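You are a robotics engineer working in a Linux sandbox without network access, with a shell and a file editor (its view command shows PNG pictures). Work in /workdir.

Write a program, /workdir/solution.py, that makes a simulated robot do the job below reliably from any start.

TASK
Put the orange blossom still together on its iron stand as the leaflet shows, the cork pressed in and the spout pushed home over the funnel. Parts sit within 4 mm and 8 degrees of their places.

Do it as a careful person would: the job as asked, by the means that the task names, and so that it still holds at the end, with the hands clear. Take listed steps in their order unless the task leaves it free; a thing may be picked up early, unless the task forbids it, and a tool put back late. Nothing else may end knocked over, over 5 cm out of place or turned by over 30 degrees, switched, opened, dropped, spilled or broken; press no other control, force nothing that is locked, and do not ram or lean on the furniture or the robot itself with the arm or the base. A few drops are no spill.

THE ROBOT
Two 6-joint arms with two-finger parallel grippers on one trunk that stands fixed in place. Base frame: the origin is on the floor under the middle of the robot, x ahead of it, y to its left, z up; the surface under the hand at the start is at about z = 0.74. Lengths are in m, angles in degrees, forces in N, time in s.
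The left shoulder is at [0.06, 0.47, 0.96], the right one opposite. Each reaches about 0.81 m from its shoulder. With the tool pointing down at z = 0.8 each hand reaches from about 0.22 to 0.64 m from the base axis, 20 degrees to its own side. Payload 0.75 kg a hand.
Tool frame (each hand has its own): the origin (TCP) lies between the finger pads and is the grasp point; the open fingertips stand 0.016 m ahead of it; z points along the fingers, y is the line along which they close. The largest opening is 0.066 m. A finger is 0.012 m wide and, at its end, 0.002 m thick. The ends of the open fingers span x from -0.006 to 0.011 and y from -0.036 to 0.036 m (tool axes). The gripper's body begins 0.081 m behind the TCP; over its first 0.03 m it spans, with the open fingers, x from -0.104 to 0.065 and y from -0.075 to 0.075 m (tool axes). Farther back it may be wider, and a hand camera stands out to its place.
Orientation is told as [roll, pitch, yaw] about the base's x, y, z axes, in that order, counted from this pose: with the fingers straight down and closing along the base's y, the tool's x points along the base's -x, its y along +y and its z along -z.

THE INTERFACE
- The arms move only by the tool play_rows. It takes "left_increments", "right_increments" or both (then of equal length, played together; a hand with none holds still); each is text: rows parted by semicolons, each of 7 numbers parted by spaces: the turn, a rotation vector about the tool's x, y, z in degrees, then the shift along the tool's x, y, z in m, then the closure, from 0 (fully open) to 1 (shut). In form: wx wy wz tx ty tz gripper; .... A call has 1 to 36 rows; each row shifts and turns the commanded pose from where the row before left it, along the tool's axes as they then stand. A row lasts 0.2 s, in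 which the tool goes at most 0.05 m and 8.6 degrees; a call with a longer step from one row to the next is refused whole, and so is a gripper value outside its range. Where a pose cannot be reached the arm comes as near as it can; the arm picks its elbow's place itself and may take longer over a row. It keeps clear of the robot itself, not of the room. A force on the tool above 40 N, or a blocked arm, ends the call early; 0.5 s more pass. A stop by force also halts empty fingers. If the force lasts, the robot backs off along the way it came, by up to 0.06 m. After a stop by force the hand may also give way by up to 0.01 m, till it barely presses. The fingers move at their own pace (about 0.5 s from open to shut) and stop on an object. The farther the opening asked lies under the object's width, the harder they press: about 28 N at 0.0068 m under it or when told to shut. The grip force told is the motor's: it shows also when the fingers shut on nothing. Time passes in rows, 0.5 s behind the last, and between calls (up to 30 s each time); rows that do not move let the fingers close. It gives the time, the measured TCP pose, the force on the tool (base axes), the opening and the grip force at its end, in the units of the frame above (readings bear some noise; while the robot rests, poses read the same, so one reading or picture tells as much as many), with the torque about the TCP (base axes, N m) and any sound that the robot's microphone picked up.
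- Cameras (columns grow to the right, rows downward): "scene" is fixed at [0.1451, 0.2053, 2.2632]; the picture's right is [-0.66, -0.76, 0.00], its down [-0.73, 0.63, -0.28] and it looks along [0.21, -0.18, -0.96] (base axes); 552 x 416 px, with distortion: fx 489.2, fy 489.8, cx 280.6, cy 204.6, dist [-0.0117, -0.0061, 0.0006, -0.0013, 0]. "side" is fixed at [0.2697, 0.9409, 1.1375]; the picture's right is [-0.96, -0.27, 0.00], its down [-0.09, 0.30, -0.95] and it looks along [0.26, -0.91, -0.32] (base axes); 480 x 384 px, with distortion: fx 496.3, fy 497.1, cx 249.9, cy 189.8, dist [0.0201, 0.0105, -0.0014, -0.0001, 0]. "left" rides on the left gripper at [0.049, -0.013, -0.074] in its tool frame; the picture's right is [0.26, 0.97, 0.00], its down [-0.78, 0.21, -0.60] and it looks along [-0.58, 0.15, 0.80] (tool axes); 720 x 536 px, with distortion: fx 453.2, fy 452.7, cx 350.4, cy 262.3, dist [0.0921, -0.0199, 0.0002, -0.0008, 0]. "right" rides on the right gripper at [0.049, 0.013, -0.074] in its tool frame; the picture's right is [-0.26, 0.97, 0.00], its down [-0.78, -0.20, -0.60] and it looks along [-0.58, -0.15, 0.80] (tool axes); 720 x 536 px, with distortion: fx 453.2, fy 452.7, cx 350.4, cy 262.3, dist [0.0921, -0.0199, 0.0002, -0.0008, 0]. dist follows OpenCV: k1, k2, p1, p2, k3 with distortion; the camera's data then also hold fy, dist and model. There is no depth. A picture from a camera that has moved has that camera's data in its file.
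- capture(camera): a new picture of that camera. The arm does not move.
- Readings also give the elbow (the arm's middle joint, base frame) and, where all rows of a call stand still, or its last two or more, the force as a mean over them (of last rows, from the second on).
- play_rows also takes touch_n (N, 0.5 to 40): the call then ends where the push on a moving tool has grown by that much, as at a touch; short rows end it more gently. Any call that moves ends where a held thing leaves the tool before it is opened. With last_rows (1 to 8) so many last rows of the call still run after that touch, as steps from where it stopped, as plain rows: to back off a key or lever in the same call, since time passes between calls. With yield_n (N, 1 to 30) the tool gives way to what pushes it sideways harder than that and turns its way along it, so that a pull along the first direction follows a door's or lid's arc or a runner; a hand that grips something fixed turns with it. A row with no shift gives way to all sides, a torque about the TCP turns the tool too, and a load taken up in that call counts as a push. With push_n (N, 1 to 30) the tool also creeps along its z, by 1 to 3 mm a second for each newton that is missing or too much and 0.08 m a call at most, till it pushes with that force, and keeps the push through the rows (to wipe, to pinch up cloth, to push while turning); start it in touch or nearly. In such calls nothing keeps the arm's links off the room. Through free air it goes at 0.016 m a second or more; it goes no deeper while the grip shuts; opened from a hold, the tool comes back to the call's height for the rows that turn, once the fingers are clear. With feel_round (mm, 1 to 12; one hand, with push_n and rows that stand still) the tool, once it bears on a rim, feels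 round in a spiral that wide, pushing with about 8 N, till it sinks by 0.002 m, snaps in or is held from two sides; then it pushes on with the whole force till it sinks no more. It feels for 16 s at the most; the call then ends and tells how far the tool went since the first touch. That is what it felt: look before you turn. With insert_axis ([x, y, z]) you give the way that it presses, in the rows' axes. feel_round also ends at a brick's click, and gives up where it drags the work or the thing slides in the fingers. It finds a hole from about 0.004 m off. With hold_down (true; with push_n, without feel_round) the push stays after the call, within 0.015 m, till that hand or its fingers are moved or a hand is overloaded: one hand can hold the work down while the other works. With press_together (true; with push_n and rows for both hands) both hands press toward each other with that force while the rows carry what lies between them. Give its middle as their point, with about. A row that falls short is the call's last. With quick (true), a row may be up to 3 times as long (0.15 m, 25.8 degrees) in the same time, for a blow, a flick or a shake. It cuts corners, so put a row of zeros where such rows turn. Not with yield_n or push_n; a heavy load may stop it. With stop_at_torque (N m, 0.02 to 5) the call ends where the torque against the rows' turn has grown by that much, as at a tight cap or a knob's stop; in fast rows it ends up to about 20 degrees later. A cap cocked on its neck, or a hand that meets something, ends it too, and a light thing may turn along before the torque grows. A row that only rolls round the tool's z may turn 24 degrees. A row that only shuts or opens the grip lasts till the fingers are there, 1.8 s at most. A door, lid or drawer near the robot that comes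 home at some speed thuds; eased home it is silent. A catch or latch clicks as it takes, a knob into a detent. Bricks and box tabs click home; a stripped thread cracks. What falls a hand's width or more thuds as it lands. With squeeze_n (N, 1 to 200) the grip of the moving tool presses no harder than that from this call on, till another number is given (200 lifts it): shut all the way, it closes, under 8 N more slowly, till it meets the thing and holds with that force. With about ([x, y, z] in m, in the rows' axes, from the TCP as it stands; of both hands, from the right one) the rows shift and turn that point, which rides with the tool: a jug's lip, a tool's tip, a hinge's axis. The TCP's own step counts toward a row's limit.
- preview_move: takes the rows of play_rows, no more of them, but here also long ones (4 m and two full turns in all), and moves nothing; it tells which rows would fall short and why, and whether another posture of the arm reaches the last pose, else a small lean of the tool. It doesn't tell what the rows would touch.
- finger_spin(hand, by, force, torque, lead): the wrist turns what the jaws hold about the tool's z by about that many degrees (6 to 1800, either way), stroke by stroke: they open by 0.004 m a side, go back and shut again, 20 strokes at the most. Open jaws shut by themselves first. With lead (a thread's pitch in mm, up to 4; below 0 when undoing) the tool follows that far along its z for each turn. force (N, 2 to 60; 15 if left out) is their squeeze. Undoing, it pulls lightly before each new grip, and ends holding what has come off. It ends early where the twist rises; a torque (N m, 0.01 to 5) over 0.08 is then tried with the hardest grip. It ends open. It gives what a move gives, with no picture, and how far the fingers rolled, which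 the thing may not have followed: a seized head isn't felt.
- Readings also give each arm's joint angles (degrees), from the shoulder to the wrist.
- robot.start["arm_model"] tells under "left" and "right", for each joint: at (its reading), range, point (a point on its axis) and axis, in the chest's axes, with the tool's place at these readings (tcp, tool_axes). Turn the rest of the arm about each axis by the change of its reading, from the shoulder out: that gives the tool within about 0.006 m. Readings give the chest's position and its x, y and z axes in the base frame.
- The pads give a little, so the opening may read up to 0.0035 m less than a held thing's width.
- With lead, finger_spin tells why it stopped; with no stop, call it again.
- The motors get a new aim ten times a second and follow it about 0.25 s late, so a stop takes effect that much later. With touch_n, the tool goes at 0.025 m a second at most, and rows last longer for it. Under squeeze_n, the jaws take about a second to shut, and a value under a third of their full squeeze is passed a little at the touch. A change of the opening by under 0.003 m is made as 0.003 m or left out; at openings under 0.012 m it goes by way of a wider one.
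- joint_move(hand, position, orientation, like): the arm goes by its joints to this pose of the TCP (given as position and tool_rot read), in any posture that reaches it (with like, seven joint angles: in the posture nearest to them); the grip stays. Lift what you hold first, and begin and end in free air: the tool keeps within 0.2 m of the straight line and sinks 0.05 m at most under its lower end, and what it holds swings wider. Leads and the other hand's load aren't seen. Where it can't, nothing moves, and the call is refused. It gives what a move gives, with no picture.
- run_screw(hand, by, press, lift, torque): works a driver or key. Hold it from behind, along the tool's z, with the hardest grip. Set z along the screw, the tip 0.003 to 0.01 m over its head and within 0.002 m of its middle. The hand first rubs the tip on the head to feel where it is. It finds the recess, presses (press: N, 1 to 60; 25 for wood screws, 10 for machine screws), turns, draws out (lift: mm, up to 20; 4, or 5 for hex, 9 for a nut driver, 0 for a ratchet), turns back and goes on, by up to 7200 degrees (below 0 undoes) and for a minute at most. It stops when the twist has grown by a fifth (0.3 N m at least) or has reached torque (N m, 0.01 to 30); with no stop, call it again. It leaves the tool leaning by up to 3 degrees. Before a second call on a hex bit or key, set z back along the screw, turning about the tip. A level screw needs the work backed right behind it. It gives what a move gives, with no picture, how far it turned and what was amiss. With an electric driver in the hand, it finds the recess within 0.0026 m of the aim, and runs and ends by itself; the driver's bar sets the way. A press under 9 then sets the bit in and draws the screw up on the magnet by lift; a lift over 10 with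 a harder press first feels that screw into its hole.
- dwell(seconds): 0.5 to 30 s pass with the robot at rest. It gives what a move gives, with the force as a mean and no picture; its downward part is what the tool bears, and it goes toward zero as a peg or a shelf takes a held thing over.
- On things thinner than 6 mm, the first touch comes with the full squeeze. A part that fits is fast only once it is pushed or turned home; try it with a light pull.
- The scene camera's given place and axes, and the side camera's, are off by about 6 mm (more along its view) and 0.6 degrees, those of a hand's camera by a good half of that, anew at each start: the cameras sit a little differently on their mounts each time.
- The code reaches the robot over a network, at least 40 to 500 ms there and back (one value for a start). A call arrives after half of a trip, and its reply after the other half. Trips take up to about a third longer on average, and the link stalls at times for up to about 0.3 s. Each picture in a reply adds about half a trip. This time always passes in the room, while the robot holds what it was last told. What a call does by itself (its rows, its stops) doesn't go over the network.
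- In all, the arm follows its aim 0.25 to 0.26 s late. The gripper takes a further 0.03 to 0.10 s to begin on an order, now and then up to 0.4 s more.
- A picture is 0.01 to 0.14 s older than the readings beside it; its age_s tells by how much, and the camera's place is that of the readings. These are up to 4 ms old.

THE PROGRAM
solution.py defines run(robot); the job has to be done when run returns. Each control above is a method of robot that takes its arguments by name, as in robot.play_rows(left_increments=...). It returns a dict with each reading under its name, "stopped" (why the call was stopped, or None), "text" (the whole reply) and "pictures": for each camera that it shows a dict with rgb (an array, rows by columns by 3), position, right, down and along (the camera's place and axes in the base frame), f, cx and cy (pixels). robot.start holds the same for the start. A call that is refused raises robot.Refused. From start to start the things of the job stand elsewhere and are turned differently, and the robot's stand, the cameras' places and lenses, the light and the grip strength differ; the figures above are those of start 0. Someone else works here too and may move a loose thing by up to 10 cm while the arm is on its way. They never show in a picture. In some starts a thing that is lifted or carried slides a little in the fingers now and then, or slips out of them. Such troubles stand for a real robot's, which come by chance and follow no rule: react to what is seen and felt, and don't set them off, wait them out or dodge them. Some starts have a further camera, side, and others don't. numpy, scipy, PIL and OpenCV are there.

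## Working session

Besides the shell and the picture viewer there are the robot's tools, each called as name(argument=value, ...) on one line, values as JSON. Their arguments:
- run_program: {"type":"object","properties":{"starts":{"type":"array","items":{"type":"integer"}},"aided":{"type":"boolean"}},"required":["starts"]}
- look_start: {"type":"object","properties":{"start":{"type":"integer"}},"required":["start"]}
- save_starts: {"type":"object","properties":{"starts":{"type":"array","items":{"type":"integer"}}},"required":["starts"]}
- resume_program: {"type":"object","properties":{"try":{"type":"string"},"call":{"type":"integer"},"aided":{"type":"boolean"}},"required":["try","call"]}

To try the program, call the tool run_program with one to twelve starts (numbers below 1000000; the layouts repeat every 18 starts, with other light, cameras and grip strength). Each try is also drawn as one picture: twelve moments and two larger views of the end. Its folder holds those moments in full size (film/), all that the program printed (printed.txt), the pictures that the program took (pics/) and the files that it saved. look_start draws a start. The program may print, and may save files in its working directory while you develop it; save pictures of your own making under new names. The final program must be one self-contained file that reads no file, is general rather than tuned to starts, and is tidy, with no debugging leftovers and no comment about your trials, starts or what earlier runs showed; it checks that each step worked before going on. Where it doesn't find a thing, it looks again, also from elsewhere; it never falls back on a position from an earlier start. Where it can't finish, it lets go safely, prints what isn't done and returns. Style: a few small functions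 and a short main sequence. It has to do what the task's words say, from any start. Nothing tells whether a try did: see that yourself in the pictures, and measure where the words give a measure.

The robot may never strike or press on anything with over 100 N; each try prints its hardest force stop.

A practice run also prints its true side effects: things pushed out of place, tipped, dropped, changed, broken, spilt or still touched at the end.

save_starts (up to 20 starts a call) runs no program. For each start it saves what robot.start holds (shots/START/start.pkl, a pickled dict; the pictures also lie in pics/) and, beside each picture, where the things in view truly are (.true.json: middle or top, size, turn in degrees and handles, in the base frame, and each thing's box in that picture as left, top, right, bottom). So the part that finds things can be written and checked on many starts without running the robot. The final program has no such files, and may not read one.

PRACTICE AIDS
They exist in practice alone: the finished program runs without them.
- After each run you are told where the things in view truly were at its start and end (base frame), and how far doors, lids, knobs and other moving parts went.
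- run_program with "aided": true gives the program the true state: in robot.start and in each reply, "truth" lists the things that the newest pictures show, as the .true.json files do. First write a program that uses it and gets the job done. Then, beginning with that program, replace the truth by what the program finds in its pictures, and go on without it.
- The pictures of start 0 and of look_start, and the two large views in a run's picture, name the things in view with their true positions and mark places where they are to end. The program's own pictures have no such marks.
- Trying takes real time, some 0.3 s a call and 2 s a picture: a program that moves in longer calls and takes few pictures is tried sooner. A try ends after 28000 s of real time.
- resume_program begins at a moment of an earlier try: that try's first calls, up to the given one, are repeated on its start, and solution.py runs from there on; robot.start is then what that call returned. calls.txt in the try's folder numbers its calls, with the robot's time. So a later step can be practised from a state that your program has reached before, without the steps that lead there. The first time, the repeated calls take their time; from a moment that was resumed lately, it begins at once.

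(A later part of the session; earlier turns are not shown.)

View /workdir/v/a.png

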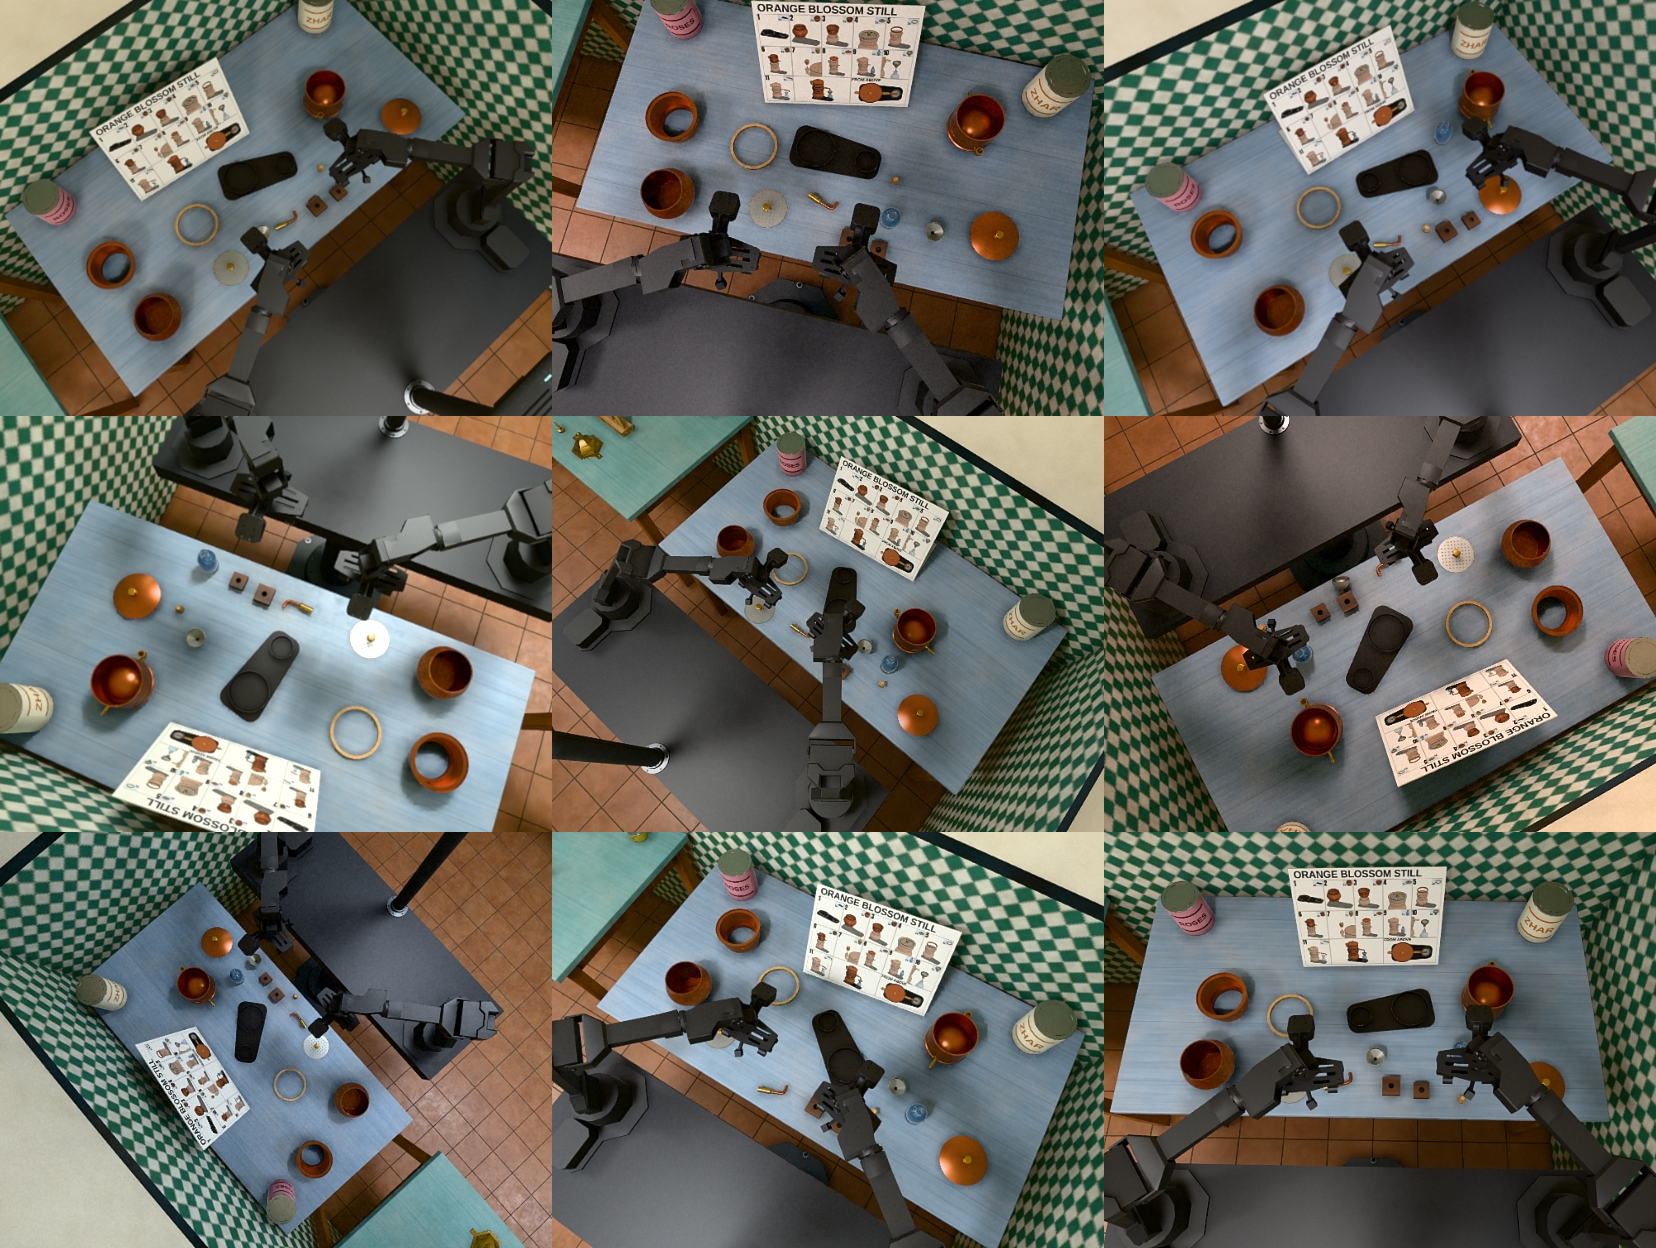

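View /workdir/v/b.png

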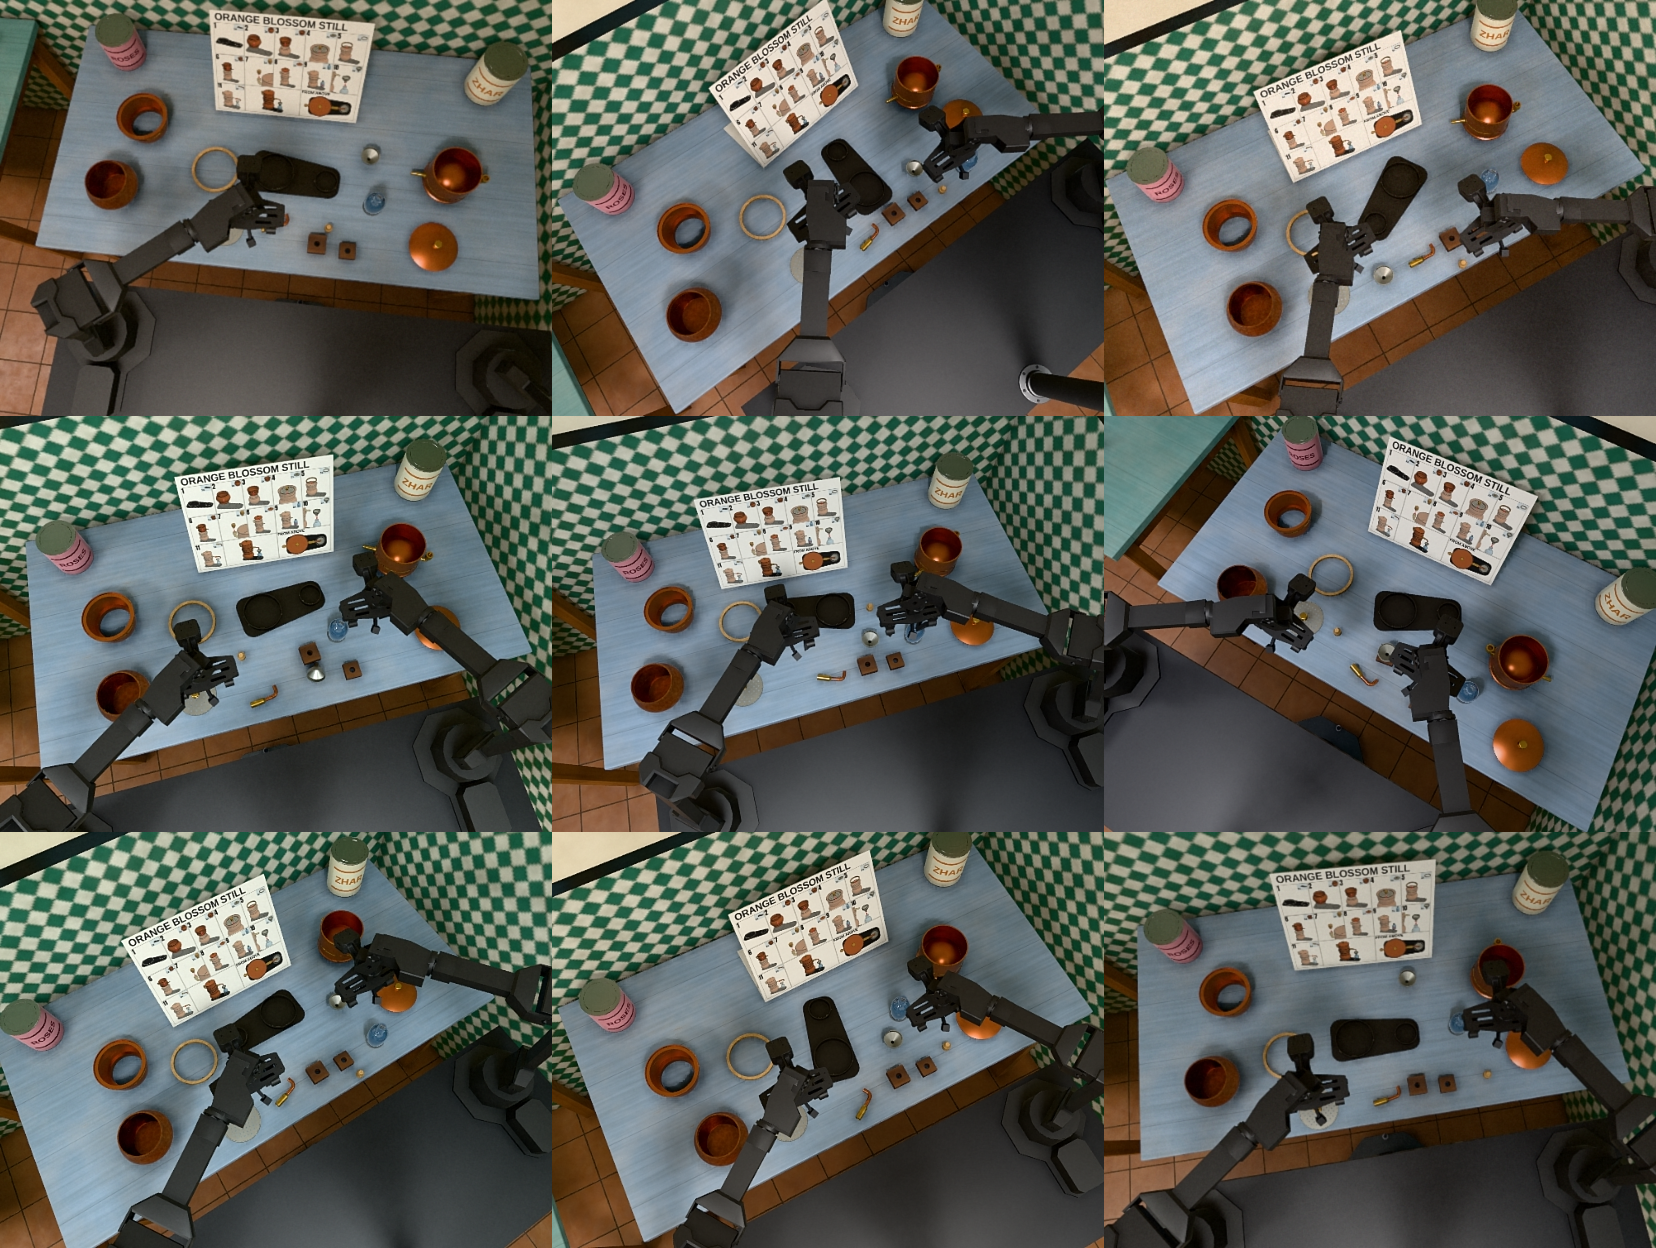

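```bash
cd /workdir; cat > truth.py <<'E'
import json,glob
def truth(i):
    T={}
    for f in sorted(glob.glob(f'shots/{i}/pics/*.true.json')):
        for t in json.load(open(f))['things']:
            T.setdefault(t['name'],t)
    return T
if __name__=='__main__':
    A=[truth(i) for i in range(18)]
    names=[]
    for a in A:
        for n in a:
            if n not in names: names.append(n)
    for n in names:
        print(n)
        for i,a in enumerate(A):
            if n in a:
                t=a[n]; print('  ',i,t['centre'],t['size'],t['yaw'],t['tilt'],t['foot_top_z'],{k:v for k,v in t.items() if k not in('name','centre','size','yaw','tilt','foot_top_z','box','handles')}, t.get('handles','') if 'cooler' in n else '')
E
python3 truth.py
```

```text
iron stand
   0 [0.606, -0.096, 0.748] [0.26, 0.127, 0.017] -112.0 0 [0.74, 0.757] {} 
   1 [0.626, -0.074, 0.748] [0.26, 0.127, 0.017] -92.0 0 [0.74, 0.757] {} 
   2 [0.585, -0.187, 0.748] [0.26, 0.127, 0.017] 76.0 0 [0.74, 0.757] {} 
   3 [0.604, -0.084, 0.748] [0.26, 0.127, 0.017] 166.0 0 [0.74, 0.757] {} 
   4 [0.593, -0.072, 0.748] [0.26, 0.127, 0.017] 33.0 0 [0.74, 0.757] {} 
   5 [0.513, -0.056, 0.748] [0.26, 0.127, 0.017] -56.0 0 [0.74, 0.757] {} 
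   6 [0.589, -0.025, 0.748] [0.26, 0.127, 0.017] 40.0 0 [0.74, 0.757] {} 
   7 [0.536, 0.021, 0.748] [0.26, 0.127, 0.017] 53.0 0 [0.74, 0.757] {} 
   8 [0.62, -0.06, 0.748] [0.26, 0.127, 0.017] 101.0 0 [0.74, 0.757] {} 
   9 [0.536, 0.064, 0.748] [0.26, 0.127, 0.017] -95.0 0 [0.74, 0.757] {} 
   10 [0.517, -0.001, 0.748] [0.26, 0.127, 0.017] -1.0 0 [0.74, 0.757] {} 
   11 [0.584, 0.021, 0.748] [0.26, 0.127, 0.017] 123.0 0 [0.74, 0.757] {} 
   12 [0.573, -0.157, 0.748] [0.26, 0.127, 0.017] -84.0 0 [0.74, 0.757] {} 
   13 [0.563, 0.093, 0.748] [0.26, 0.127, 0.017] 76.0 0 [0.74, 0.757] {} 
   14 [0.621, -0.122, 0.748] [0.26, 0.127, 0.017] -64.0 0 [0.74, 0.757] {} 
   15 [0.566, -0.059, 0.748] [0.26, 0.127, 0.017] 93.0 0 [0.74, 0.757] {} 
   16 [0.537, -0.093, 0.748] [0.26, 0.127, 0.017] -12.0 0 [0.74, 0.757] {} 
   17 [0.504, -0.019, 0.748] [0.26, 0.127, 0.017] -93.0 0 [0.74, 0.757] {} 
copper boiler
   0 [0.44, 0.423, 0.79] [0.141, 0.134, 0.1] -140.0 0 [0.74, 0.84] {} 
   1 [0.403, 0.346, 0.79] [0.141, 0.134, 0.1] 84.0 0 [0.74, 0.84] {} 
   2 [0.397, 0.315, 0.79] [0.141, 0.134, 0.1] -114.0 0 [0.74, 0.84] {} 
   3 [0.425, 0.365, 0.79] [0.141, 0.134, 0.1] 65.0 0 [0.74, 0.84] {} 
   4 [0.488, 0.358, 0.79] [0.141, 0.134, 0.1] -159.0 0 [0.74, 0.84] {} 
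   5 [0.449, 0.47, 0.79] [0.141, 0.134, 0.1] -102.0 0 [0.74, 0.84] {} 
   6 [0.455, 0.467, 0.79] [0.141, 0.134, 0.1] -5.0 0 [0.74, 0.84] {} 
   7 [0.464, 0.525, 0.79] [0.141, 0.134, 0.1] -90.0 0 [0.74, 0.84] {} 
   8 [0.44, 0.44, 0.79] [0.141, 0.134, 0.1] 10.0 0 [0.74, 0.84] {} 
   9 [0.444, 0.566, 0.79] [0.141, 0.134, 0.1] -11.0 0 [0.74, 0.84] {} 
   10 [0.435, 0.592, 0.79] [0.141, 0.134, 0.1] 164.0 0 [0.74, 0.84] {} 
   11 [0.466, 0.479, 0.79] [0.141, 0.134, 0.1] 11.0 0 [0.74, 0.84] {} 
   12 [0.408, 0.314, 0.79] [0.141, 0.134, 0.1] -83.0 0 [0.74, 0.84] {} 
   13 [0.434, 0.581, 0.79] [0.141, 0.134, 0.1] -154.0 0 [0.74, 0.84] {} 
   14 [0.417, 0.349, 0.79] [0.141, 0.134, 0.1] -71.0 0 [0.74, 0.84] {} 
   15 [0.425, 0.372, 0.79] [0.141, 0.134, 0.1] -153.0 0 [0.74, 0.84] {} 
   16 [0.401, 0.286, 0.79] [0.141, 0.134, 0.1] -92.0 0 [0.74, 0.84] {} 
   17 [0.44, 0.438, 0.79] [0.141, 0.134, 0.1] 18.0 0 [0.74, 0.84] {} 
blossom pan
   0 [0.648, 0.439, 0.776] [0.146, 0.146, 0.073] 84.0 0 [0.74, 0.813] {} 
   1 [0.613, 0.393, 0.776] [0.146, 0.146, 0.073] -7.0 0 [0.74, 0.813] {} 
   2 [0.681, 0.371, 0.776] [0.146, 0.146, 0.073] -134.0 0 [0.74, 0.813] {} 
   3 [0.646, 0.415, 0.776] [0.146, 0.146, 0.073] -11.0 0 [0.74, 0.813] {} 
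   4 [0.724, 0.336, 0.776] [0.146, 0.146, 0.073] 94.0 0 [0.74, 0.813] {} 
   5 [0.66, 0.447, 0.776] [0.146, 0.146, 0.073] -170.0 0 [0.74, 0.813] {} 
   6 [0.725, 0.537, 0.776] [0.146, 0.146, 0.073] -16.0 0 [0.74, 0.813] {} 
   7 [0.705, 0.501, 0.776] [0.146, 0.146, 0.073] 172.0 0 [0.74, 0.813] {} 
   8 [0.638, 0.425, 0.776] [0.146, 0.146, 0.073] -91.0 0 [0.74, 0.813] {} 
   9 [0.649, 0.514, 0.776] [0.146, 0.146, 0.073] -110.0 0 [0.74, 0.813] {} 
   10 [0.648, 0.495, 0.776] [0.146, 0.146, 0.073] -106.0 0 [0.74, 0.813] {} 
   11 [0.697, 0.446, 0.776] [0.146, 0.146, 0.073] 71.0 0 [0.74, 0.813] {} 
   12 [0.635, 0.324, 0.776] [0.146, 0.146, 0.073] -89.0 0 [0.74, 0.813] {} 
   13 [0.664, 0.519, 0.776] [0.146, 0.146, 0.073] -138.0 0 [0.74, 0.813] {} 
   14 [0.693, 0.372, 0.776] [0.146, 0.146, 0.073] 104.0 0 [0.74, 0.813] {} 
   15 [0.637, 0.349, 0.776] [0.146, 0.146, 0.073] -100.0 0 [0.74, 0.813] {} 
   16 [0.623, 0.33, 0.776] [0.146, 0.146, 0.073] -34.0 0 [0.74, 0.813] {} 
   17 [0.686, 0.383, 0.776] [0.146, 0.146, 0.073] 161.0 0 [0.74, 0.813] {} 
sieve disc
   0 [0.421, 0.169, 0.755] [0.111, 0.111, 0.031] -87.0 0 [0.74, 0.771] {} 
   1 [0.43, 0.079, 0.755] [0.111, 0.111, 0.031] -174.0 0 [0.74, 0.771] {} 
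   2 [0.398, 0.102, 0.755] [0.111, 0.111, 0.031] -71.0 0 [0.74, 0.771] {} 
   3 [0.4, 0.158, 0.755] [0.111, 0.111, 0.031] 38.0 0 [0.74, 0.771] {} 
   4 [0.368, 0.13, 0.755] [0.111, 0.111, 0.031] -1.0 0 [0.74, 0.771] {} 
   5 [0.374, 0.287, 0.755] [0.111, 0.111, 0.031] -114.0 0 [0.74, 0.771] {} 
   6 [0.414, 0.211, 0.755] [0.111, 0.111, 0.031] 88.0 0 [0.74, 0.771] {} 
   7 [0.394, 0.369, 0.755] [0.111, 0.111, 0.031] 84.0 0 [0.74, 0.771] {} 
   8 [0.399, 0.219, 0.755] [0.111, 0.111, 0.031] -169.0 0 [0.74, 0.771] {} 
   9 [0.37, 0.247, 0.755] [0.111, 0.111, 0.031] -123.0 0 [0.74, 0.771] {} 
   10 [0.37, 0.271, 0.755] [0.111, 0.111, 0.031] 35.0 0 [0.74, 0.771] {} 
   11 [0.419, 0.297, 0.755] [0.111, 0.111, 0.031] -104.0 0 [0.74, 0.771] {} 
   12 [0.375, 0.136, 0.755] [0.111, 0.111, 0.031] -145.0 0 [0.74, 0.771] {} 
   13 [0.382, 0.354, 0.755] [0.111, 0.111, 0.031] -55.0 0 [0.74, 0.771] {} 
   14 [0.439, 0.16, 0.755] [0.111, 0.111, 0.031] 88.0 0 [0.74, 0.771] {} 
   15 [0.339, 0.141, 0.755] [0.111, 0.111, 0.031] 166.0 0 [0.74, 0.771] {} 
   16 [0.375, 0.113, 0.755] [0.111, 0.111, 0.031] 83.0 0 [0.74, 0.771] {} 
   17 [0.323, 0.169, 0.755] [0.111, 0.111, 0.031] 120.0 0 [0.74, 0.771] {} 
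cork ring
   0 [0.598, 0.165, 0.745] [0.136, 0.136, 0.01] -86.0 0 [0.74, 0.75] {} 
   1 [0.596, 0.162, 0.745] [0.136, 0.136, 0.01] -97.0 0 [0.74, 0.75] {} 
   2 [0.619, 0.078, 0.745] [0.136, 0.136, 0.01] -68.0 0 [0.74, 0.75] {} 
   3 [0.654, 0.207, 0.745] [0.136, 0.136, 0.01] 1.0 0 [0.74, 0.75] {} 
   4 [0.56, 0.155, 0.745] [0.136, 0.136, 0.01] -78.0 0 [0.74, 0.75] {} 
   5 [0.573, 0.218, 0.745] [0.136, 0.136, 0.01] -84.0 0 [0.74, 0.75] {} 
   6 [0.605, 0.258, 0.745] [0.136, 0.136, 0.01] -92.0 0 [0.74, 0.75] {} 
   7 [0.619, 0.297, 0.745] [0.136, 0.136, 0.01] -88.0 0 [0.74, 0.75] {} 
   8 [0.604, 0.239, 0.745] [0.136, 0.136, 0.01] 162.0 0 [0.74, 0.75] {} 
   9 [0.534, 0.295, 0.745] [0.136, 0.136, 0.01] -89.0 0 [0.74, 0.75] {} 
   10 [0.567, 0.3, 0.745] [0.136, 0.136, 0.01] -87.0 0 [0.74, 0.75] {} 
   11 [0.598, 0.263, 0.745] [0.136, 0.136, 0.01] -85.0 0 [0.74, 0.75] {} 
   12 [0.585, 0.109, 0.745] [0.136, 0.136, 0.01] -26.0 0 [0.74, 0.75] {} 
   13 [0.591, 0.322, 0.745] [0.136, 0.136, 0.01] -1.0 0 [0.74, 0.75] {} 
   14 [0.597, 0.166, 0.745] [0.136, 0.136, 0.01] 88.0 0 [0.74, 0.75] {} 
   15 [0.562, 0.172, 0.745] [0.136, 0.136, 0.01] -91.0 0 [0.74, 0.75] {} 
   16 [0.586, 0.126, 0.745] [0.136, 0.136, 0.01] -90.0 0 [0.74, 0.75] {} 
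   17 [0.489, 0.241, 0.745] [0.136, 0.136, 0.01] 178.0 0 [0.74, 0.75] {} 
copper cooler
   0 [0.663, -0.433, 0.792] [0.202, 0.138, 0.105] -52.0 0 [0.74, 0.845] {} [[0.609, -0.469, 0.838], [0.711, -0.389, 0.838]]
   1 [0.789, -0.435, 0.792] [0.202, 0.138, 0.105] 14.0 0 [0.74, 0.845] {} [[0.801, -0.498, 0.838], [0.769, -0.373, 0.838]]
   2 [0.652, -0.561, 0.792] [0.202, 0.138, 0.105] 166.0 0 [0.74, 0.845] {} [[0.672, -0.499, 0.838], [0.64, -0.624, 0.838]]
   3 [0.769, -0.412, 0.792] [0.202, 0.138, 0.105] -13.0 0 [0.74, 0.845] {} [[0.751, -0.474, 0.838], [0.779, -0.348, 0.838]]
   4 [0.642, -0.359, 0.792] [0.202, 0.138, 0.105] -98.0 0 [0.74, 0.845] {} [[0.579, -0.346, 0.838], [0.707, -0.363, 0.838]]
   5 [0.631, -0.309, 0.792] [0.202, 0.138, 0.105] -4.0 0 [0.74, 0.845] {} [[0.622, -0.373, 0.838], [0.631, -0.244, 0.838]]
   6 [0.623, -0.3, 0.792] [0.202, 0.138, 0.105] 89.0 0 [0.74, 0.845] {} [[0.687, -0.306, 0.838], [0.558, -0.303, 0.838]]
   7 [0.715, -0.26, 0.792] [0.202, 0.138, 0.105] 173.0 0 [0.74, 0.845] {} [[0.727, -0.197, 0.838], [0.711, -0.325, 0.838]]
   8 [0.66, -0.339, 0.792] [0.202, 0.138, 0.105] 170.0 0 [0.74, 0.845] {} [[0.676, -0.277, 0.838], [0.653, -0.404, 0.838]]
   9 [0.566, -0.361, 0.792] [0.202, 0.138, 0.105] 87.0 0 [0.74, 0.845] {} [[0.63, -0.369, 0.838], [0.502, -0.362, 0.838]]
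   10 [0.637, -0.326, 0.792] [0.202, 0.138, 0.105] 85.0 0 [0.74, 0.845] {} [[0.701, -0.336, 0.838], [0.572, -0.325, 0.838]]
   11 [0.669, -0.342, 0.792] [0.202, 0.138, 0.105] 71.0 0 [0.74, 0.845] {} [[0.728, -0.367, 0.838], [0.606, -0.325, 0.838]]
   12 [0.639, -0.529, 0.792] [0.202, 0.138, 0.105] 59.0 0 [0.74, 0.845] {} [[0.693, -0.566, 0.838], [0.582, -0.5, 0.838]]
   13 [0.629, -0.338, 0.792] [0.202, 0.138, 0.105] 118.0 0 [0.74, 0.845] {} [[0.688, -0.312, 0.838], [0.574, -0.372, 0.838]]
   14 [0.609, -0.438, 0.792] [0.202, 0.138, 0.105] -86.0 0 [0.74, 0.845] {} [[0.544, -0.438, 0.838], [0.673, -0.428, 0.838]]
   15 [0.674, -0.412, 0.792] [0.202, 0.138, 0.105] -3.0 0 [0.74, 0.845] {} [[0.667, -0.476, 0.838], [0.673, -0.347, 0.838]]
   16 [0.607, -0.505, 0.792] [0.202, 0.138, 0.105] -74.0 0 [0.74, 0.845] {} [[0.543, -0.519, 0.838], [0.668, -0.484, 0.838]]
   17 [0.623, -0.396, 0.792] [0.202, 0.138, 0.105] 169.0 0 [0.74, 0.845] {} [[0.64, -0.334, 0.838], [0.615, -0.46, 0.838]]
copper lid
   0 [0.447, -0.598, 0.765] [0.136, 0.136, 0.05] -80.0 0 [0.74, 0.79] {} 
   1 [0.496, -0.557, 0.765] [0.136, 0.136, 0.05] -56.0 0 [0.74, 0.79] {} 
   2 [0.359, -0.43, 0.765] [0.136, 0.136, 0.05] -123.0 0 [0.74, 0.79] {} 
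   3 [0.534, -0.505, 0.765] [0.136, 0.136, 0.05] -149.0 0 [0.74, 0.79] {} 
   4 [0.432, -0.537, 0.765] [0.136, 0.136, 0.05] 136.0 0 [0.74, 0.79] {} 
   5 [0.369, -0.422, 0.765] [0.136, 0.136, 0.05] 74.0 0 [0.74, 0.79] {} 
   6 [0.438, -0.413, 0.765] [0.136, 0.136, 0.05] -86.0 0 [0.74, 0.79] {} 
   7 [0.43, -0.452, 0.765] [0.136, 0.136, 0.05] 147.0 0 [0.74, 0.79] {} 
   8 [0.406, -0.491, 0.765] [0.136, 0.136, 0.05] 173.0 0 [0.74, 0.79] {} 
   9 [0.373, -0.336, 0.765] [0.136, 0.136, 0.05] 46.0 0 [0.74, 0.79] {} 
   10 [0.467, -0.401, 0.765] [0.136, 0.136, 0.05] 177.0 0 [0.74, 0.79] {} 
   11 [0.466, -0.424, 0.765] [0.136, 0.136, 0.05] 108.0 0 [0.74, 0.79] {} 
   12 [0.396, -0.58, 0.765] [0.136, 0.136, 0.05] 173.0 0 [0.74, 0.79] {} 
   13 [0.382, -0.372, 0.765] [0.136, 0.136, 0.05] -135.0 0 [0.74, 0.79] {} 
   14 [0.42, -0.534, 0.765] [0.136, 0.136, 0.05] 38.0 0 [0.74, 0.79] {} 
   15 [0.436, -0.466, 0.765] [0.136, 0.136, 0.05] -50.0 0 [0.74, 0.79] {} 
   16 [0.395, -0.515, 0.765] [0.136, 0.136, 0.05] -17.0 0 [0.74, 0.79] {} 
   17 [0.407, -0.457, 0.765] [0.136, 0.136, 0.05] -75.0 0 [0.74, 0.79] {} 
blossom water bottle
   0 [0.437, -0.405, 0.792] [0.054, 0.054, 0.104] -40.0 0 [0.74, 0.844] {} 
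   1 [0.474, -0.261, 0.792] [0.054, 0.054, 0.104] 117.0 0 [0.74, 0.844] {} 
   2 [0.619, -0.386, 0.792] [0.054, 0.054, 0.104] 101.0 0 [0.74, 0.844] {} 
   3 [0.372, -0.349, 0.792] [0.054, 0.054, 0.104] -74.0 0 [0.74, 0.844] {} 
   4 [0.5, -0.359, 0.792] [0.054, 0.054, 0.104] -139.0 0 [0.74, 0.844] {} 
   5 [0.418, -0.25, 0.792] [0.054, 0.054, 0.104] -10.0 0 [0.74, 0.844] {} 
   6 [0.472, -0.233, 0.792] [0.054, 0.054, 0.104] 160.0 0 [0.74, 0.844] {} 
   7 [0.471, -0.274, 0.792] [0.054, 0.054, 0.104] 11.0 0 [0.74, 0.844] {} 
   8 [0.492, -0.261, 0.792] [0.054, 0.054, 0.104] -117.0 0 [0.74, 0.844] {} 
   9 [0.47, -0.162, 0.792] [0.054, 0.054, 0.104] -105.0 0 [0.74, 0.844] {} 
   10 [0.339, -0.291, 0.792] [0.054, 0.054, 0.104] -106.0 0 [0.74, 0.844] {} 
   11 [0.486, -0.239, 0.792] [0.054, 0.054, 0.104] -137.0 0 [0.74, 0.844] {} 
   12 [0.45, -0.289, 0.792] [0.054, 0.054, 0.104] 179.0 0 [0.74, 0.844] {} 
   13 [0.397, -0.18, 0.792] [0.054, 0.054, 0.104] -127.0 0 [0.74, 0.844] {} 
   14 [0.472, -0.349, 0.792] [0.054, 0.054, 0.104] -110.0 0 [0.74, 0.844] {} 
   15 [0.341, -0.318, 0.792] [0.054, 0.054, 0.104] -79.0 0 [0.74, 0.844] {} 
   16 [0.514, -0.311, 0.792] [0.054, 0.054, 0.104] -87.0 0 [0.74, 0.844] {} 
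   17 [0.498, -0.262, 0.792] [0.054, 0.054, 0.104] 95.0 0 [0.74, 0.844] {} 
tin funnel
   0 [0.433, 0.028, 0.763] [0.052, 0.049, 0.046] -2.0 0 [0.74, 0.786] {} 
   1 [0.464, -0.386, 0.763] [0.052, 0.049, 0.046] -139.0 0 [0.74, 0.786] {} 
   2 [0.443, -0.247, 0.763] [0.052, 0.049, 0.046] -14.0 0 [0.74, 0.786] {} 
   3 [0.585, -0.287, 0.763] [0.052, 0.049, 0.046] -25.0 0 [0.74, 0.786] {} 
   4 [0.493, -0.256, 0.763] [0.052, 0.049, 0.046] 115.0 0 [0.74, 0.786] {} 
   5 [0.298, -0.058, 0.756] [0.052, 0.049, 0.046] -57.0 62 [0.716, 0.795] {} 
   6 [0.367, -0.233, 0.763] [0.052, 0.049, 0.046] 95.0 0 [0.74, 0.786] {} 
   7 [0.512, -0.19, 0.763] [0.052, 0.049, 0.046] 161.0 0 [0.74, 0.786] {} 
   8 [0.472, -0.019, 0.763] [0.052, 0.049, 0.046] 32.0 0 [0.74, 0.786] {} 
   9 [0.606, -0.142, 0.763] [0.052, 0.049, 0.046] 75.0 0 [0.74, 0.786] {} 
   10 [0.414, -0.147, 0.763] [0.052, 0.049, 0.046] -4.0 0 [0.74, 0.786] {} 
   11 [0.388, 0.15, 0.763] [0.052, 0.049, 0.046] -103.0 0 [0.74, 0.786] {} 
   12 [0.36, -0.203, 0.756] [0.052, 0.049, 0.046] -93.0 62 [0.714, 0.798] {} 
   13 [0.412, -0.043, 0.763] [0.052, 0.049, 0.046] 87.0 0 [0.74, 0.786] {} 
   14 [0.461, -0.107, 0.767] [0.052, 0.049, 0.046] -81.0 0 [0.744, 0.79] {} 
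   15 [0.49, -0.281, 0.763] [0.052, 0.049, 0.046] 72.0 0 [0.74, 0.786] {} 
   16 [0.44, -0.248, 0.763] [0.052, 0.049, 0.046] 86.0 0 [0.74, 0.786] {} 
   17 [0.654, -0.138, 0.763] [0.052, 0.049, 0.046] -144.0 0 [0.74, 0.786] {} 
spout pipe
   0 [0.424, -0.06, 0.748] [0.086, 0.017, 0.037] -104.0 90 [0.736, 0.76] {} 
   1 [0.487, -0.07, 0.748] [0.086, 0.017, 0.037] -112.0 90 [0.736, 0.76] {} 
   2 [0.413, -0.048, 0.748] [0.086, 0.017, 0.037] -120.0 90 [0.736, 0.76] {} 
   3 [0.394, -0.064, 0.748] [0.086, 0.017, 0.037] -95.0 90 [0.736, 0.76] {} 
   4 [0.408, -0.045, 0.748] [0.086, 0.017, 0.037] -86.0 90 [0.736, 0.76] {} 
   5 [0.306, 0.094, 0.748] [0.086, 0.017, 0.037] -94.0 90 [0.736, 0.76] {} 
   6 [0.399, 0.077, 0.748] [0.086, 0.017, 0.037] -98.0 90 [0.736, 0.76] {} 
   7 [0.327, 0.124, 0.748] [0.086, 0.017, 0.037] -71.0 90 [0.736, 0.76] {} 
   8 [0.408, 0.084, 0.748] [0.086, 0.017, 0.037] -76.0 90 [0.736, 0.76] {} 
   9 [0.394, 0.105, 0.748] [0.086, 0.017, 0.037] -70.0 90 [0.736, 0.76] {} 
   10 [0.335, 0.085, 0.748] [0.086, 0.017, 0.037] -79.0 90 [0.736, 0.76] {} 
   11 [0.395, 0.027, 0.748] [0.086, 0.017, 0.037] -91.0 90 [0.736, 0.76] {} 
   12 [0.325, -0.045, 0.748] [0.086, 0.017, 0.037] -82.0 90 [0.736, 0.76] {} 
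   13 [0.344, 0.095, 0.748] [0.086, 0.017, 0.037] -112.0 90 [0.736, 0.76] {} 
   14 [0.381, -0.078, 0.748] [0.086, 0.017, 0.037] -110.0 90 [0.736, 0.76] {} 
   15 [0.346, -0.006, 0.748] [0.086, 0.017, 0.037] -73.0 90 [0.736, 0.76] {} 
   16 [0.324, -0.092, 0.748] [0.086, 0.017, 0.037] -58.0 90 [0.736, 0.76] {} 
   17 [0.329, -0.027, 0.748] [0.086, 0.017, 0.037] -82.0 90 [0.736, 0.76] {} 
cork stopper
   0 [0.483, -0.261, 0.753] [0.022, 0.022, 0.027] 39.0 180 [0.74, 0.767] {} 
   1 [0.589, -0.257, 0.753] [0.022, 0.022, 0.027] 144.0 180 [0.74, 0.767] {} 
   2 [0.384, -0.168, 0.753] [0.022, 0.022, 0.027] -41.0 180 [0.74, 0.767] {} 
   3 [0.524, -0.372, 0.753] [0.022, 0.022, 0.027] -9.0 180 [0.74, 0.767] {} 
   4 [0.436, -0.382, 0.753] [0.022, 0.022, 0.027] 44.0 180 [0.74, 0.767] {} 
   5 [0.293, -0.32, 0.753] [0.022, 0.022, 0.027] -123.0 180 [0.74, 0.767] {} 
   6 [0.339, -0.007, 0.753] [0.022, 0.022, 0.027] -170.0 180 [0.74, 0.767] {} 
   7 [0.42, -0.168, 0.753] [0.022, 0.022, 0.027] 37.0 180 [0.74, 0.767] {} 
   8 [0.362, -0.262, 0.753] [0.022, 0.022, 0.027] -86.0 180 [0.74, 0.767] {} 
   9 [0.394, -0.043, 0.753] [0.022, 0.022, 0.027] 104.0 180 [0.74, 0.767] {} 
   10 [0.318, -0.184, 0.753] [0.022, 0.022, 0.027] 5.0 180 [0.74, 0.767] {} 
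   11 [0.321, -0.056, 0.753] [0.022, 0.022, 0.027] 155.0 180 [0.74, 0.767] {} 
   12 [0.45, -0.008, 0.753] [0.022, 0.022, 0.027] 85.0 180 [0.74, 0.767] {} 
   13 [0.525, -0.081, 0.753] [0.022, 0.022, 0.027] 137.0 180 [0.74, 0.767] {} 
   14 [0.45, 0.053, 0.753] [0.022, 0.022, 0.027] -16.0 180 [0.74, 0.767] {} 
   15 [0.278, -0.218, 0.753] [0.022, 0.022, 0.027] -100.0 180 [0.74, 0.767] {} 
   16 [0.362, -0.382, 0.753] [0.022, 0.022, 0.027] 158.0 180 [0.74, 0.767] {} 
   17 [0.344, -0.318, 0.753] [0.022, 0.022, 0.027] 179.0 180 [0.74, 0.767] {} 
stopper block
   0 [0.385, -0.25, 0.749] [0.044, 0.044, 0.018] -90.0 0 [0.74, 0.758] {} 
   1 [0.385, -0.25, 0.749] [0.044, 0.044, 0.018] -90.0 0 [0.74, 0.758] {} 
   2 [0.335, -0.3, 0.749] [0.044, 0.044, 0.018] -90.0 0 [0.74, 0.758] {} 
   3 [0.385, -0.25, 0.749] [0.044, 0.044, 0.018] -90.0 0 [0.74, 0.758] {} 
   4 [0.385, -0.25, 0.749] [0.044, 0.044, 0.018] -90.0 0 [0.74, 0.758] {} 
   5 [0.335, -0.15, 0.749] [0.044, 0.044, 0.018] -90.0 0 [0.74, 0.758] {} 
   6 [0.385, -0.15, 0.749] [0.044, 0.044, 0.018] -90.0 0 [0.74, 0.758] {} 
   7 [0.335, -0.1, 0.749] [0.044, 0.044, 0.018] -90.0 0 [0.74, 0.758] {} 
   8 [0.385, -0.15, 0.749] [0.044, 0.044, 0.018] -90.0 0 [0.74, 0.758] {} 
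   9 [0.335, -0.1, 0.749] [0.044, 0.044, 0.018] -90.0 0 [0.74, 0.758] {} 
   10 [0.335, -0.1, 0.749] [0.044, 0.044, 0.018] -90.0 0 [0.74, 0.758] {} 
   11 [0.385, -0.15, 0.749] [0.044, 0.044, 0.018] -90.0 0 [0.74, 0.758] {} 
   12 [0.335, -0.3, 0.749] [0.044, 0.044, 0.018] -90.0 0 [0.74, 0.758] {} 
   13 [0.335, -0.1, 0.749] [0.044, 0.044, 0.018] -90.0 0 [0.74, 0.758] {} 
   14 [0.385, -0.25, 0.749] [0.044, 0.044, 0.018] -90.0 0 [0.74, 0.758] {} 
   15 [0.335, -0.2, 0.749] [0.044, 0.044, 0.018] -90.0 0 [0.74, 0.758] {} 
   16 [0.335, -0.3, 0.749] [0.044, 0.044, 0.018] -90.0 0 [0.74, 0.758] {} 
   17 [0.335, -0.2, 0.749] [0.044, 0.044, 0.018] -90.0 0 [0.74, 0.758] {} 
funnel block
   0 [0.395, -0.165, 0.751] [0.05, 0.05, 0.022] -90.0 0 [0.74, 0.762] {} 
   1 [0.395, -0.165, 0.751] [0.05, 0.05, 0.022] -90.0 0 [0.74, 0.762] {} 
   2 [0.345, -0.215, 0.751] [0.05, 0.05, 0.022] -90.0 0 [0.74, 0.762] {} 
   3 [0.395, -0.165, 0.751] [0.05, 0.05, 0.022] -90.0 0 [0.74, 0.762] {} 
   4 [0.395, -0.165, 0.751] [0.05, 0.05, 0.022] -90.0 0 [0.74, 0.762] {} 
   5 [0.345, -0.065, 0.751] [0.05, 0.05, 0.022] -90.0 0 [0.74, 0.762] {} 
   6 [0.395, -0.065, 0.751] [0.05, 0.05, 0.022] -90.0 0 [0.74, 0.762] {} 
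   7 [0.345, -0.015, 0.751] [0.05, 0.05, 0.022] -90.0 0 [0.74, 0.762] {} 
   8 [0.395, -0.065, 0.751] [0.05, 0.05, 0.022] -90.0 0 [0.74, 0.762] {} 
   9 [0.345, -0.015, 0.751] [0.05, 0.05, 0.022] -90.0 0 [0.74, 0.762] {} 
   10 [0.345, -0.015, 0.751] [0.05, 0.05, 0.022] -90.0 0 [0.74, 0.762] {} 
   11 [0.395, -0.065, 0.751] [0.05, 0.05, 0.022] -90.0 0 [0.74, 0.762] {} 
   12 [0.41, -0.197, 0.751] [0.05, 0.05, 0.022] -85.0 0 [0.74, 0.762] {} 
   13 [0.345, -0.015, 0.751] [0.05, 0.05, 0.022] -90.0 0 [0.74, 0.762] {} 
   14 [0.461, -0.107, 0.751] [0.05, 0.05, 0.022] -81.0 0 [0.74, 0.762] {} 
   15 [0.345, -0.115, 0.751] [0.05, 0.05, 0.022] -90.0 0 [0.74, 0.762] {} 
   16 [0.345, -0.215, 0.751] [0.05, 0.05, 0.022] -90.0 0 [0.74, 0.762] {} 
   17 [0.345, -0.115, 0.751] [0.05, 0.05, 0.022] -90.0 0 [0.74, 0.762] {} 
```

```bash
cd /workdir; mkdir -p dev; cat > dev/base0.py <<'E'
import numpy as np, cv2, time, pickle
from scipy.spatial.transform import Rotation as Rot
R0=np.diag([-1.,1,-1])
def rpy(r,p,y): return Rot.from_euler('xyz',[r,p,y],degrees=True).as_matrix()@R0
def to_rpy(R): return Rot.from_matrix(R@R0).as_euler('xyz',degrees=True)
class Arm:
    def __init__(s,robot,name):
        s.r=robot; s.n=name; s.read(robot.start); s.cp=s.p.copy(); s.cR=s.R.copy(); s.g=0
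    def read(s,d):
        s.d=d; s.p=np.array(d[s.n+'_position']); s.R=rpy(*d[s.n+'_tool_rot']); s.f=np.array(d[s.n+'_contact_force'])
    def rows(s,p,R,step=0.04,ang=8,g=None):
        if g is not None: s.g=g
        rv=Rot.from_matrix(s.cR.T@R).as_rotvec()
        n=int(max(1,np.ceil(np.linalg.norm(p-s.cp)/step),np.ceil(np.degrees(np.linalg.norm(rv))/ang)))
        dR=Rot.from_rotvec(rv/n).as_matrix(); Rc=s.cR.copy(); out=[]
        for i in range(n):
            t=Rc.T@((p-s.cp)/n)
            out.append(' '.join('%.6f'%v for v in [*np.degrees(rv/n),*t,s.g])); Rc=Rc@dR
        return out
    def go(s,p,R,g=None,step=0.04,ang=8,**k):
        p=np.array(p,float)
        rows=s.rows(p,R,step,ang,g)
        for i in range(0,len(rows),36):
            d=s.r.play_rows(**{s.n+'_increments':'; '.join(rows[i:i+36])},**k)
        s.cp=p;s.cR=R; s.read(d)
        print(s.n,'cmd',p.round(4),to_rpy(R).round(1),'got',s.p,d[s.n+'_tool_rot'],'F',s.f,'stop',d['stopped'],'t',d['clock'],list(d['pictures']))
        return d
E
cat dev/base0.py > solution.py; cat >> solution.py <<'E'
def run(robot):
    L=Arm(robot,'left'); Rr=Arm(robot,'right')
    d=Rr.go([0.35,-0.35,1.08],rpy(0,0,0)); print(d['text']); print(d.keys())
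    d=L.go([0.45,0.1,1.05],rpy(0,-10,0))
    c=robot.capture(camera='left'); print(c['text']); print(c.keys())
    d=L.go([0.6,0.1,1.0],rpy(0,-15,0))
    c=robot.capture(camera='left')
    for y in (0.15,0.05,-0.04):
      for z in (0.98,0.90):
        d=L.go([0.68,y,z],rpy(0,-20,0))
        c=robot.capture(camera='left')
    c=robot.capture(camera='scene')
    print(robot.preview_move(left_increments='0 0 0 0 0 0.05 0')['text'])
E
python3 - <<'E'
import json,numpy as np
c=json.load(open('/workdir/shots/1/pics/000_scene.json'))
for u,v in [(213,102),(358,106)]:
    d=np.array(c['along'])+np.array(c['right'])*(u-c['cx'])/c['f']+np.array(c['down'])*(v-c['cy'])/c['f']
    p=np.array(c['position']); print(p+d*(0.74-p[2])/d[2])
E
```

```text
[0.7307964  0.14613517 0.74      ]
[ 0.81502834 -0.27187621  0.74      ]
```

run_program(starts=[8], aided=true)

```text
start 8: the program ran to its end; ended at 11 s after 19 calls; force stops 0; side effects: none; picture: runs/003_start8/film.png
truly, at the start (base frame, m): iron stand middle [0.62, -0.06, 0.748], turned 101.0 degrees; copper boiler middle [0.44, 0.44, 0.79], turned 10.0 degrees; blossom pan middle [0.638, 0.425, 0.776], turned -91.0 degrees; sieve disc middle [0.399, 0.219, 0.755], turned -169.0 degrees; cork ring middle [0.604, 0.239, 0.745], turned 162.0 degrees; copper cooler middle [0.66, -0.339, 0.792], turned 170.0 degrees; copper lid middle [0.406, -0.491, 0.765], turned 173.0 degrees; blossom water bottle middle [0.492, -0.261, 0.792], turned -117.0 degrees; tin funnel middle [0.472, -0.019, 0.763], turned 32.0 degrees; spout pipe middle [0.408, 0.084, 0.748], turned -76.0 degrees; cork stopper middle [0.362, -0.262, 0.753], turned -86.0 degrees; stopper block middle [0.385, -0.15, 0.749], turned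 -90.0 degrees; funnel block middle [0.395, -0.065, 0.751], turned -90.0 degrees
truly, at the end (base frame, m): iron stand middle [0.62, -0.06, 0.748], turned 101.0 degrees; copper boiler middle [0.44, 0.44, 0.79], turned 10.0 degrees; blossom pan middle [0.638, 0.425, 0.776], turned -91.0 degrees; sieve disc middle [0.399, 0.219, 0.755], turned -169.0 degrees; cork ring middle [0.604, 0.239, 0.745], turned 162.0 degrees; copper cooler middle [0.66, -0.339, 0.792], turned 170.0 degrees; copper lid middle [0.406, -0.491, 0.765], turned 173.0 degrees; blossom water bottle middle [0.492, -0.261, 0.792], turned -117.0 degrees; tin funnel middle [0.472, -0.019, 0.763], turned 32.0 degrees; spout pipe middle [0.408, 0.084, 0.748], turned -76.0 degrees; cork stopper middle [0.362, -0.262, 0.753], turned -86.0 degrees; funnel block middle [0.395, -0.065, 0.751], turned -90.0 degrees; stopper block middle [0.385, -0.15, 0.749], turned -90.0 degrees; leaflet middle [0.873, 0.006, 0.873], turned -88.0 degrees
right cmd [ 0.35 -0.35  1.08] [0. 0. 0.] got [ 0.3535 -0.3465  1.0769] [0.0, 0.5, 0.0] F [4.7 2.2 1.8] stop None t 1.4 []
clock: 1.4
left_position: [0.3369, 0.1099, 1.0403]
left_tool_rot: [0.7, 0.4, -0.1]
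left_contact_force: [1.7, -0.7, 0.3]
left_torque: [0.1, 0.15, -0.02]
left_finger_gap: 0.0659
left_gripper_force: 0.0
left_joint angles: [52.5, 19.8, 0.0, 66.8, -0.1, 94.3, 52.3]
left_elbow: [0.156, 0.3449, 1.222]
right_position: [0.3535, -0.3465, 1.0769]
right_tool_rot: [0.0, 0.5, 0.0]
right_contact_force: [4.7, 2.2, 1.8]
right_torque: [0.07, -0.16, 0.02]
right_finger_gap: 0.0659
right_gripper_force: 0.1
right_joint angles: [22.7, -7.4, 0.0, 95.2, 0.2, 92.7, 22.7]
right_elbow: [0.0788, -0.4621, 1.2651]
right joints allow a turn about the tool's z of: [150.0, -190.0]
chest position: [0.0001, 0.0002, 0.96]
chest axes: [[1.0, 0.0, 0.0], [0.0, 1.0, 0.0], [0.0, 0.0, 1.0]]
dict_keys(['stopped', 'text', 'clock', 'left_position', 'left_tool_rot', 'left_contact_force', 'left_torque', 'left_finger_gap', 'left_gripper_force', 'left_joint angles', 'left_elbow', 'right_position', 'right_tool_rot', 'right_contact_force', 'right_torque', 'right_finger_gap', 'right_gripper_force', 'right_joint angles', 'right_elbow', "right joints allow a turn about the tool's z of", 'chest position', 'chest axes', 'truth', 'pictures'])
left cmd [0.45 0.1  1.05] [  0. -10.   0.] got [0.4462 0.1012 1.0536] [-0.5, -9.6, 0.1] F [-8.   7.2 -5.2] stop None t 2.5 []
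taken
dict_keys(['stopped', 'text', 'taken', 'truth', 'pictures'])
left cmd [0.6 0.1 1. ] [  0. -15.   0.] got [0.4954 0.0983 1.0433] [-1.2, -12.3, 0.1] F [-0.9  0.7  0.8] stop None t 3.8 []
left cmd [0.68 0.15 0.98] [  0. -20.   0.] got [0.5556 0.1385 1.0204] [-1.0, -15.6, 0.1] F [-3.   2.1  0.3] stop None t 5.0 []
left cmd [0.68 0.15 0.9 ] [  0. -20.   0.] got [0.5497 0.1401 0.917 ] [0.6, -13.8, -0.2] F [10.7 -7.6  0.5] stop None t 6.3 []
left cmd [0.68 0.05 0.98] [  0. -20.   0.] got [0.5537 0.1034 0.9702] [-0.9, -15.7, 0.3] F [-4.3  2.7 -0.8] stop None t 7.4 []
left cmd [0.68 0.05 0.9 ] [  0. -20.   0.] got [0.5444 0.1024 0.8721] [0.6, -14.0, -0.2] F [ 9.4 -7.5  0.3] stop None t 8.5 []
left cmd [ 0.68 -0.04  0.98] [  0. -20.   0.] got [0.5472 0.0721 0.9142] [-0.6, -15.4, 0.3] F [-1.2  2.5  0.5] stop None t 9.7 []
left cmd [ 0.68 -0.04  0.9 ] [  0. -20.   0.] got [0.5386 0.0724 0.825 ] [0.3, -14.7, -0.1] F [ 8.1 -7.1  1.3] stop None t 11.0 []
every row is in reach
```

```bash
cd /workdir; ls -R runs/003_start8 | head -60; cat runs/003_start8/calls.txt | cut -c1-200
```

```text
runs/003_start8:
calls.txt
film
film.png
pics
printed.txt
solution.py

runs/003_start8/film:
00_0s.png
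01_0s.png
02_5s.png
03_5s.png
04_5s.png
05_11s.png
06_11s.png
07_11s.png
08_11s.png
09_11s.png
10_11s.png
11_11s.png

runs/003_start8/pics:
000_left.json
000_left.png
000_right.json
000_right.png
000_scene.json
000_scene.png
000_side.json
000_side.png
003_left.json
003_left.png
005_left.json
005_left.png
008_left.json
008_left.png
010_left.json
010_left.png
012_left.json
012_left.png
014_left.json
014_left.png
016_left.json
016_left.png
019_left.json
019_left.png
020_scene.json
020_scene.png
1 1.4 s play_rows
2 2.5 s play_rows
3 2.6 s capture
4 3.8 s play_rows
5 3.8 s capture
6 5.0 s play_rows
7 5.1 s capture
8 6.3 s play_rows
9 6.3 s capture
10 7.4 s play_rows
11 7.4 s capture
12 8.5 s play_rows
13 8.6 s capture
14 9.7 s play_rows
15 9.8 s capture
16 11.0 s play_rows
17 11.1 s capture
18 11.2 s capture
19 11.3 s preview_move
```

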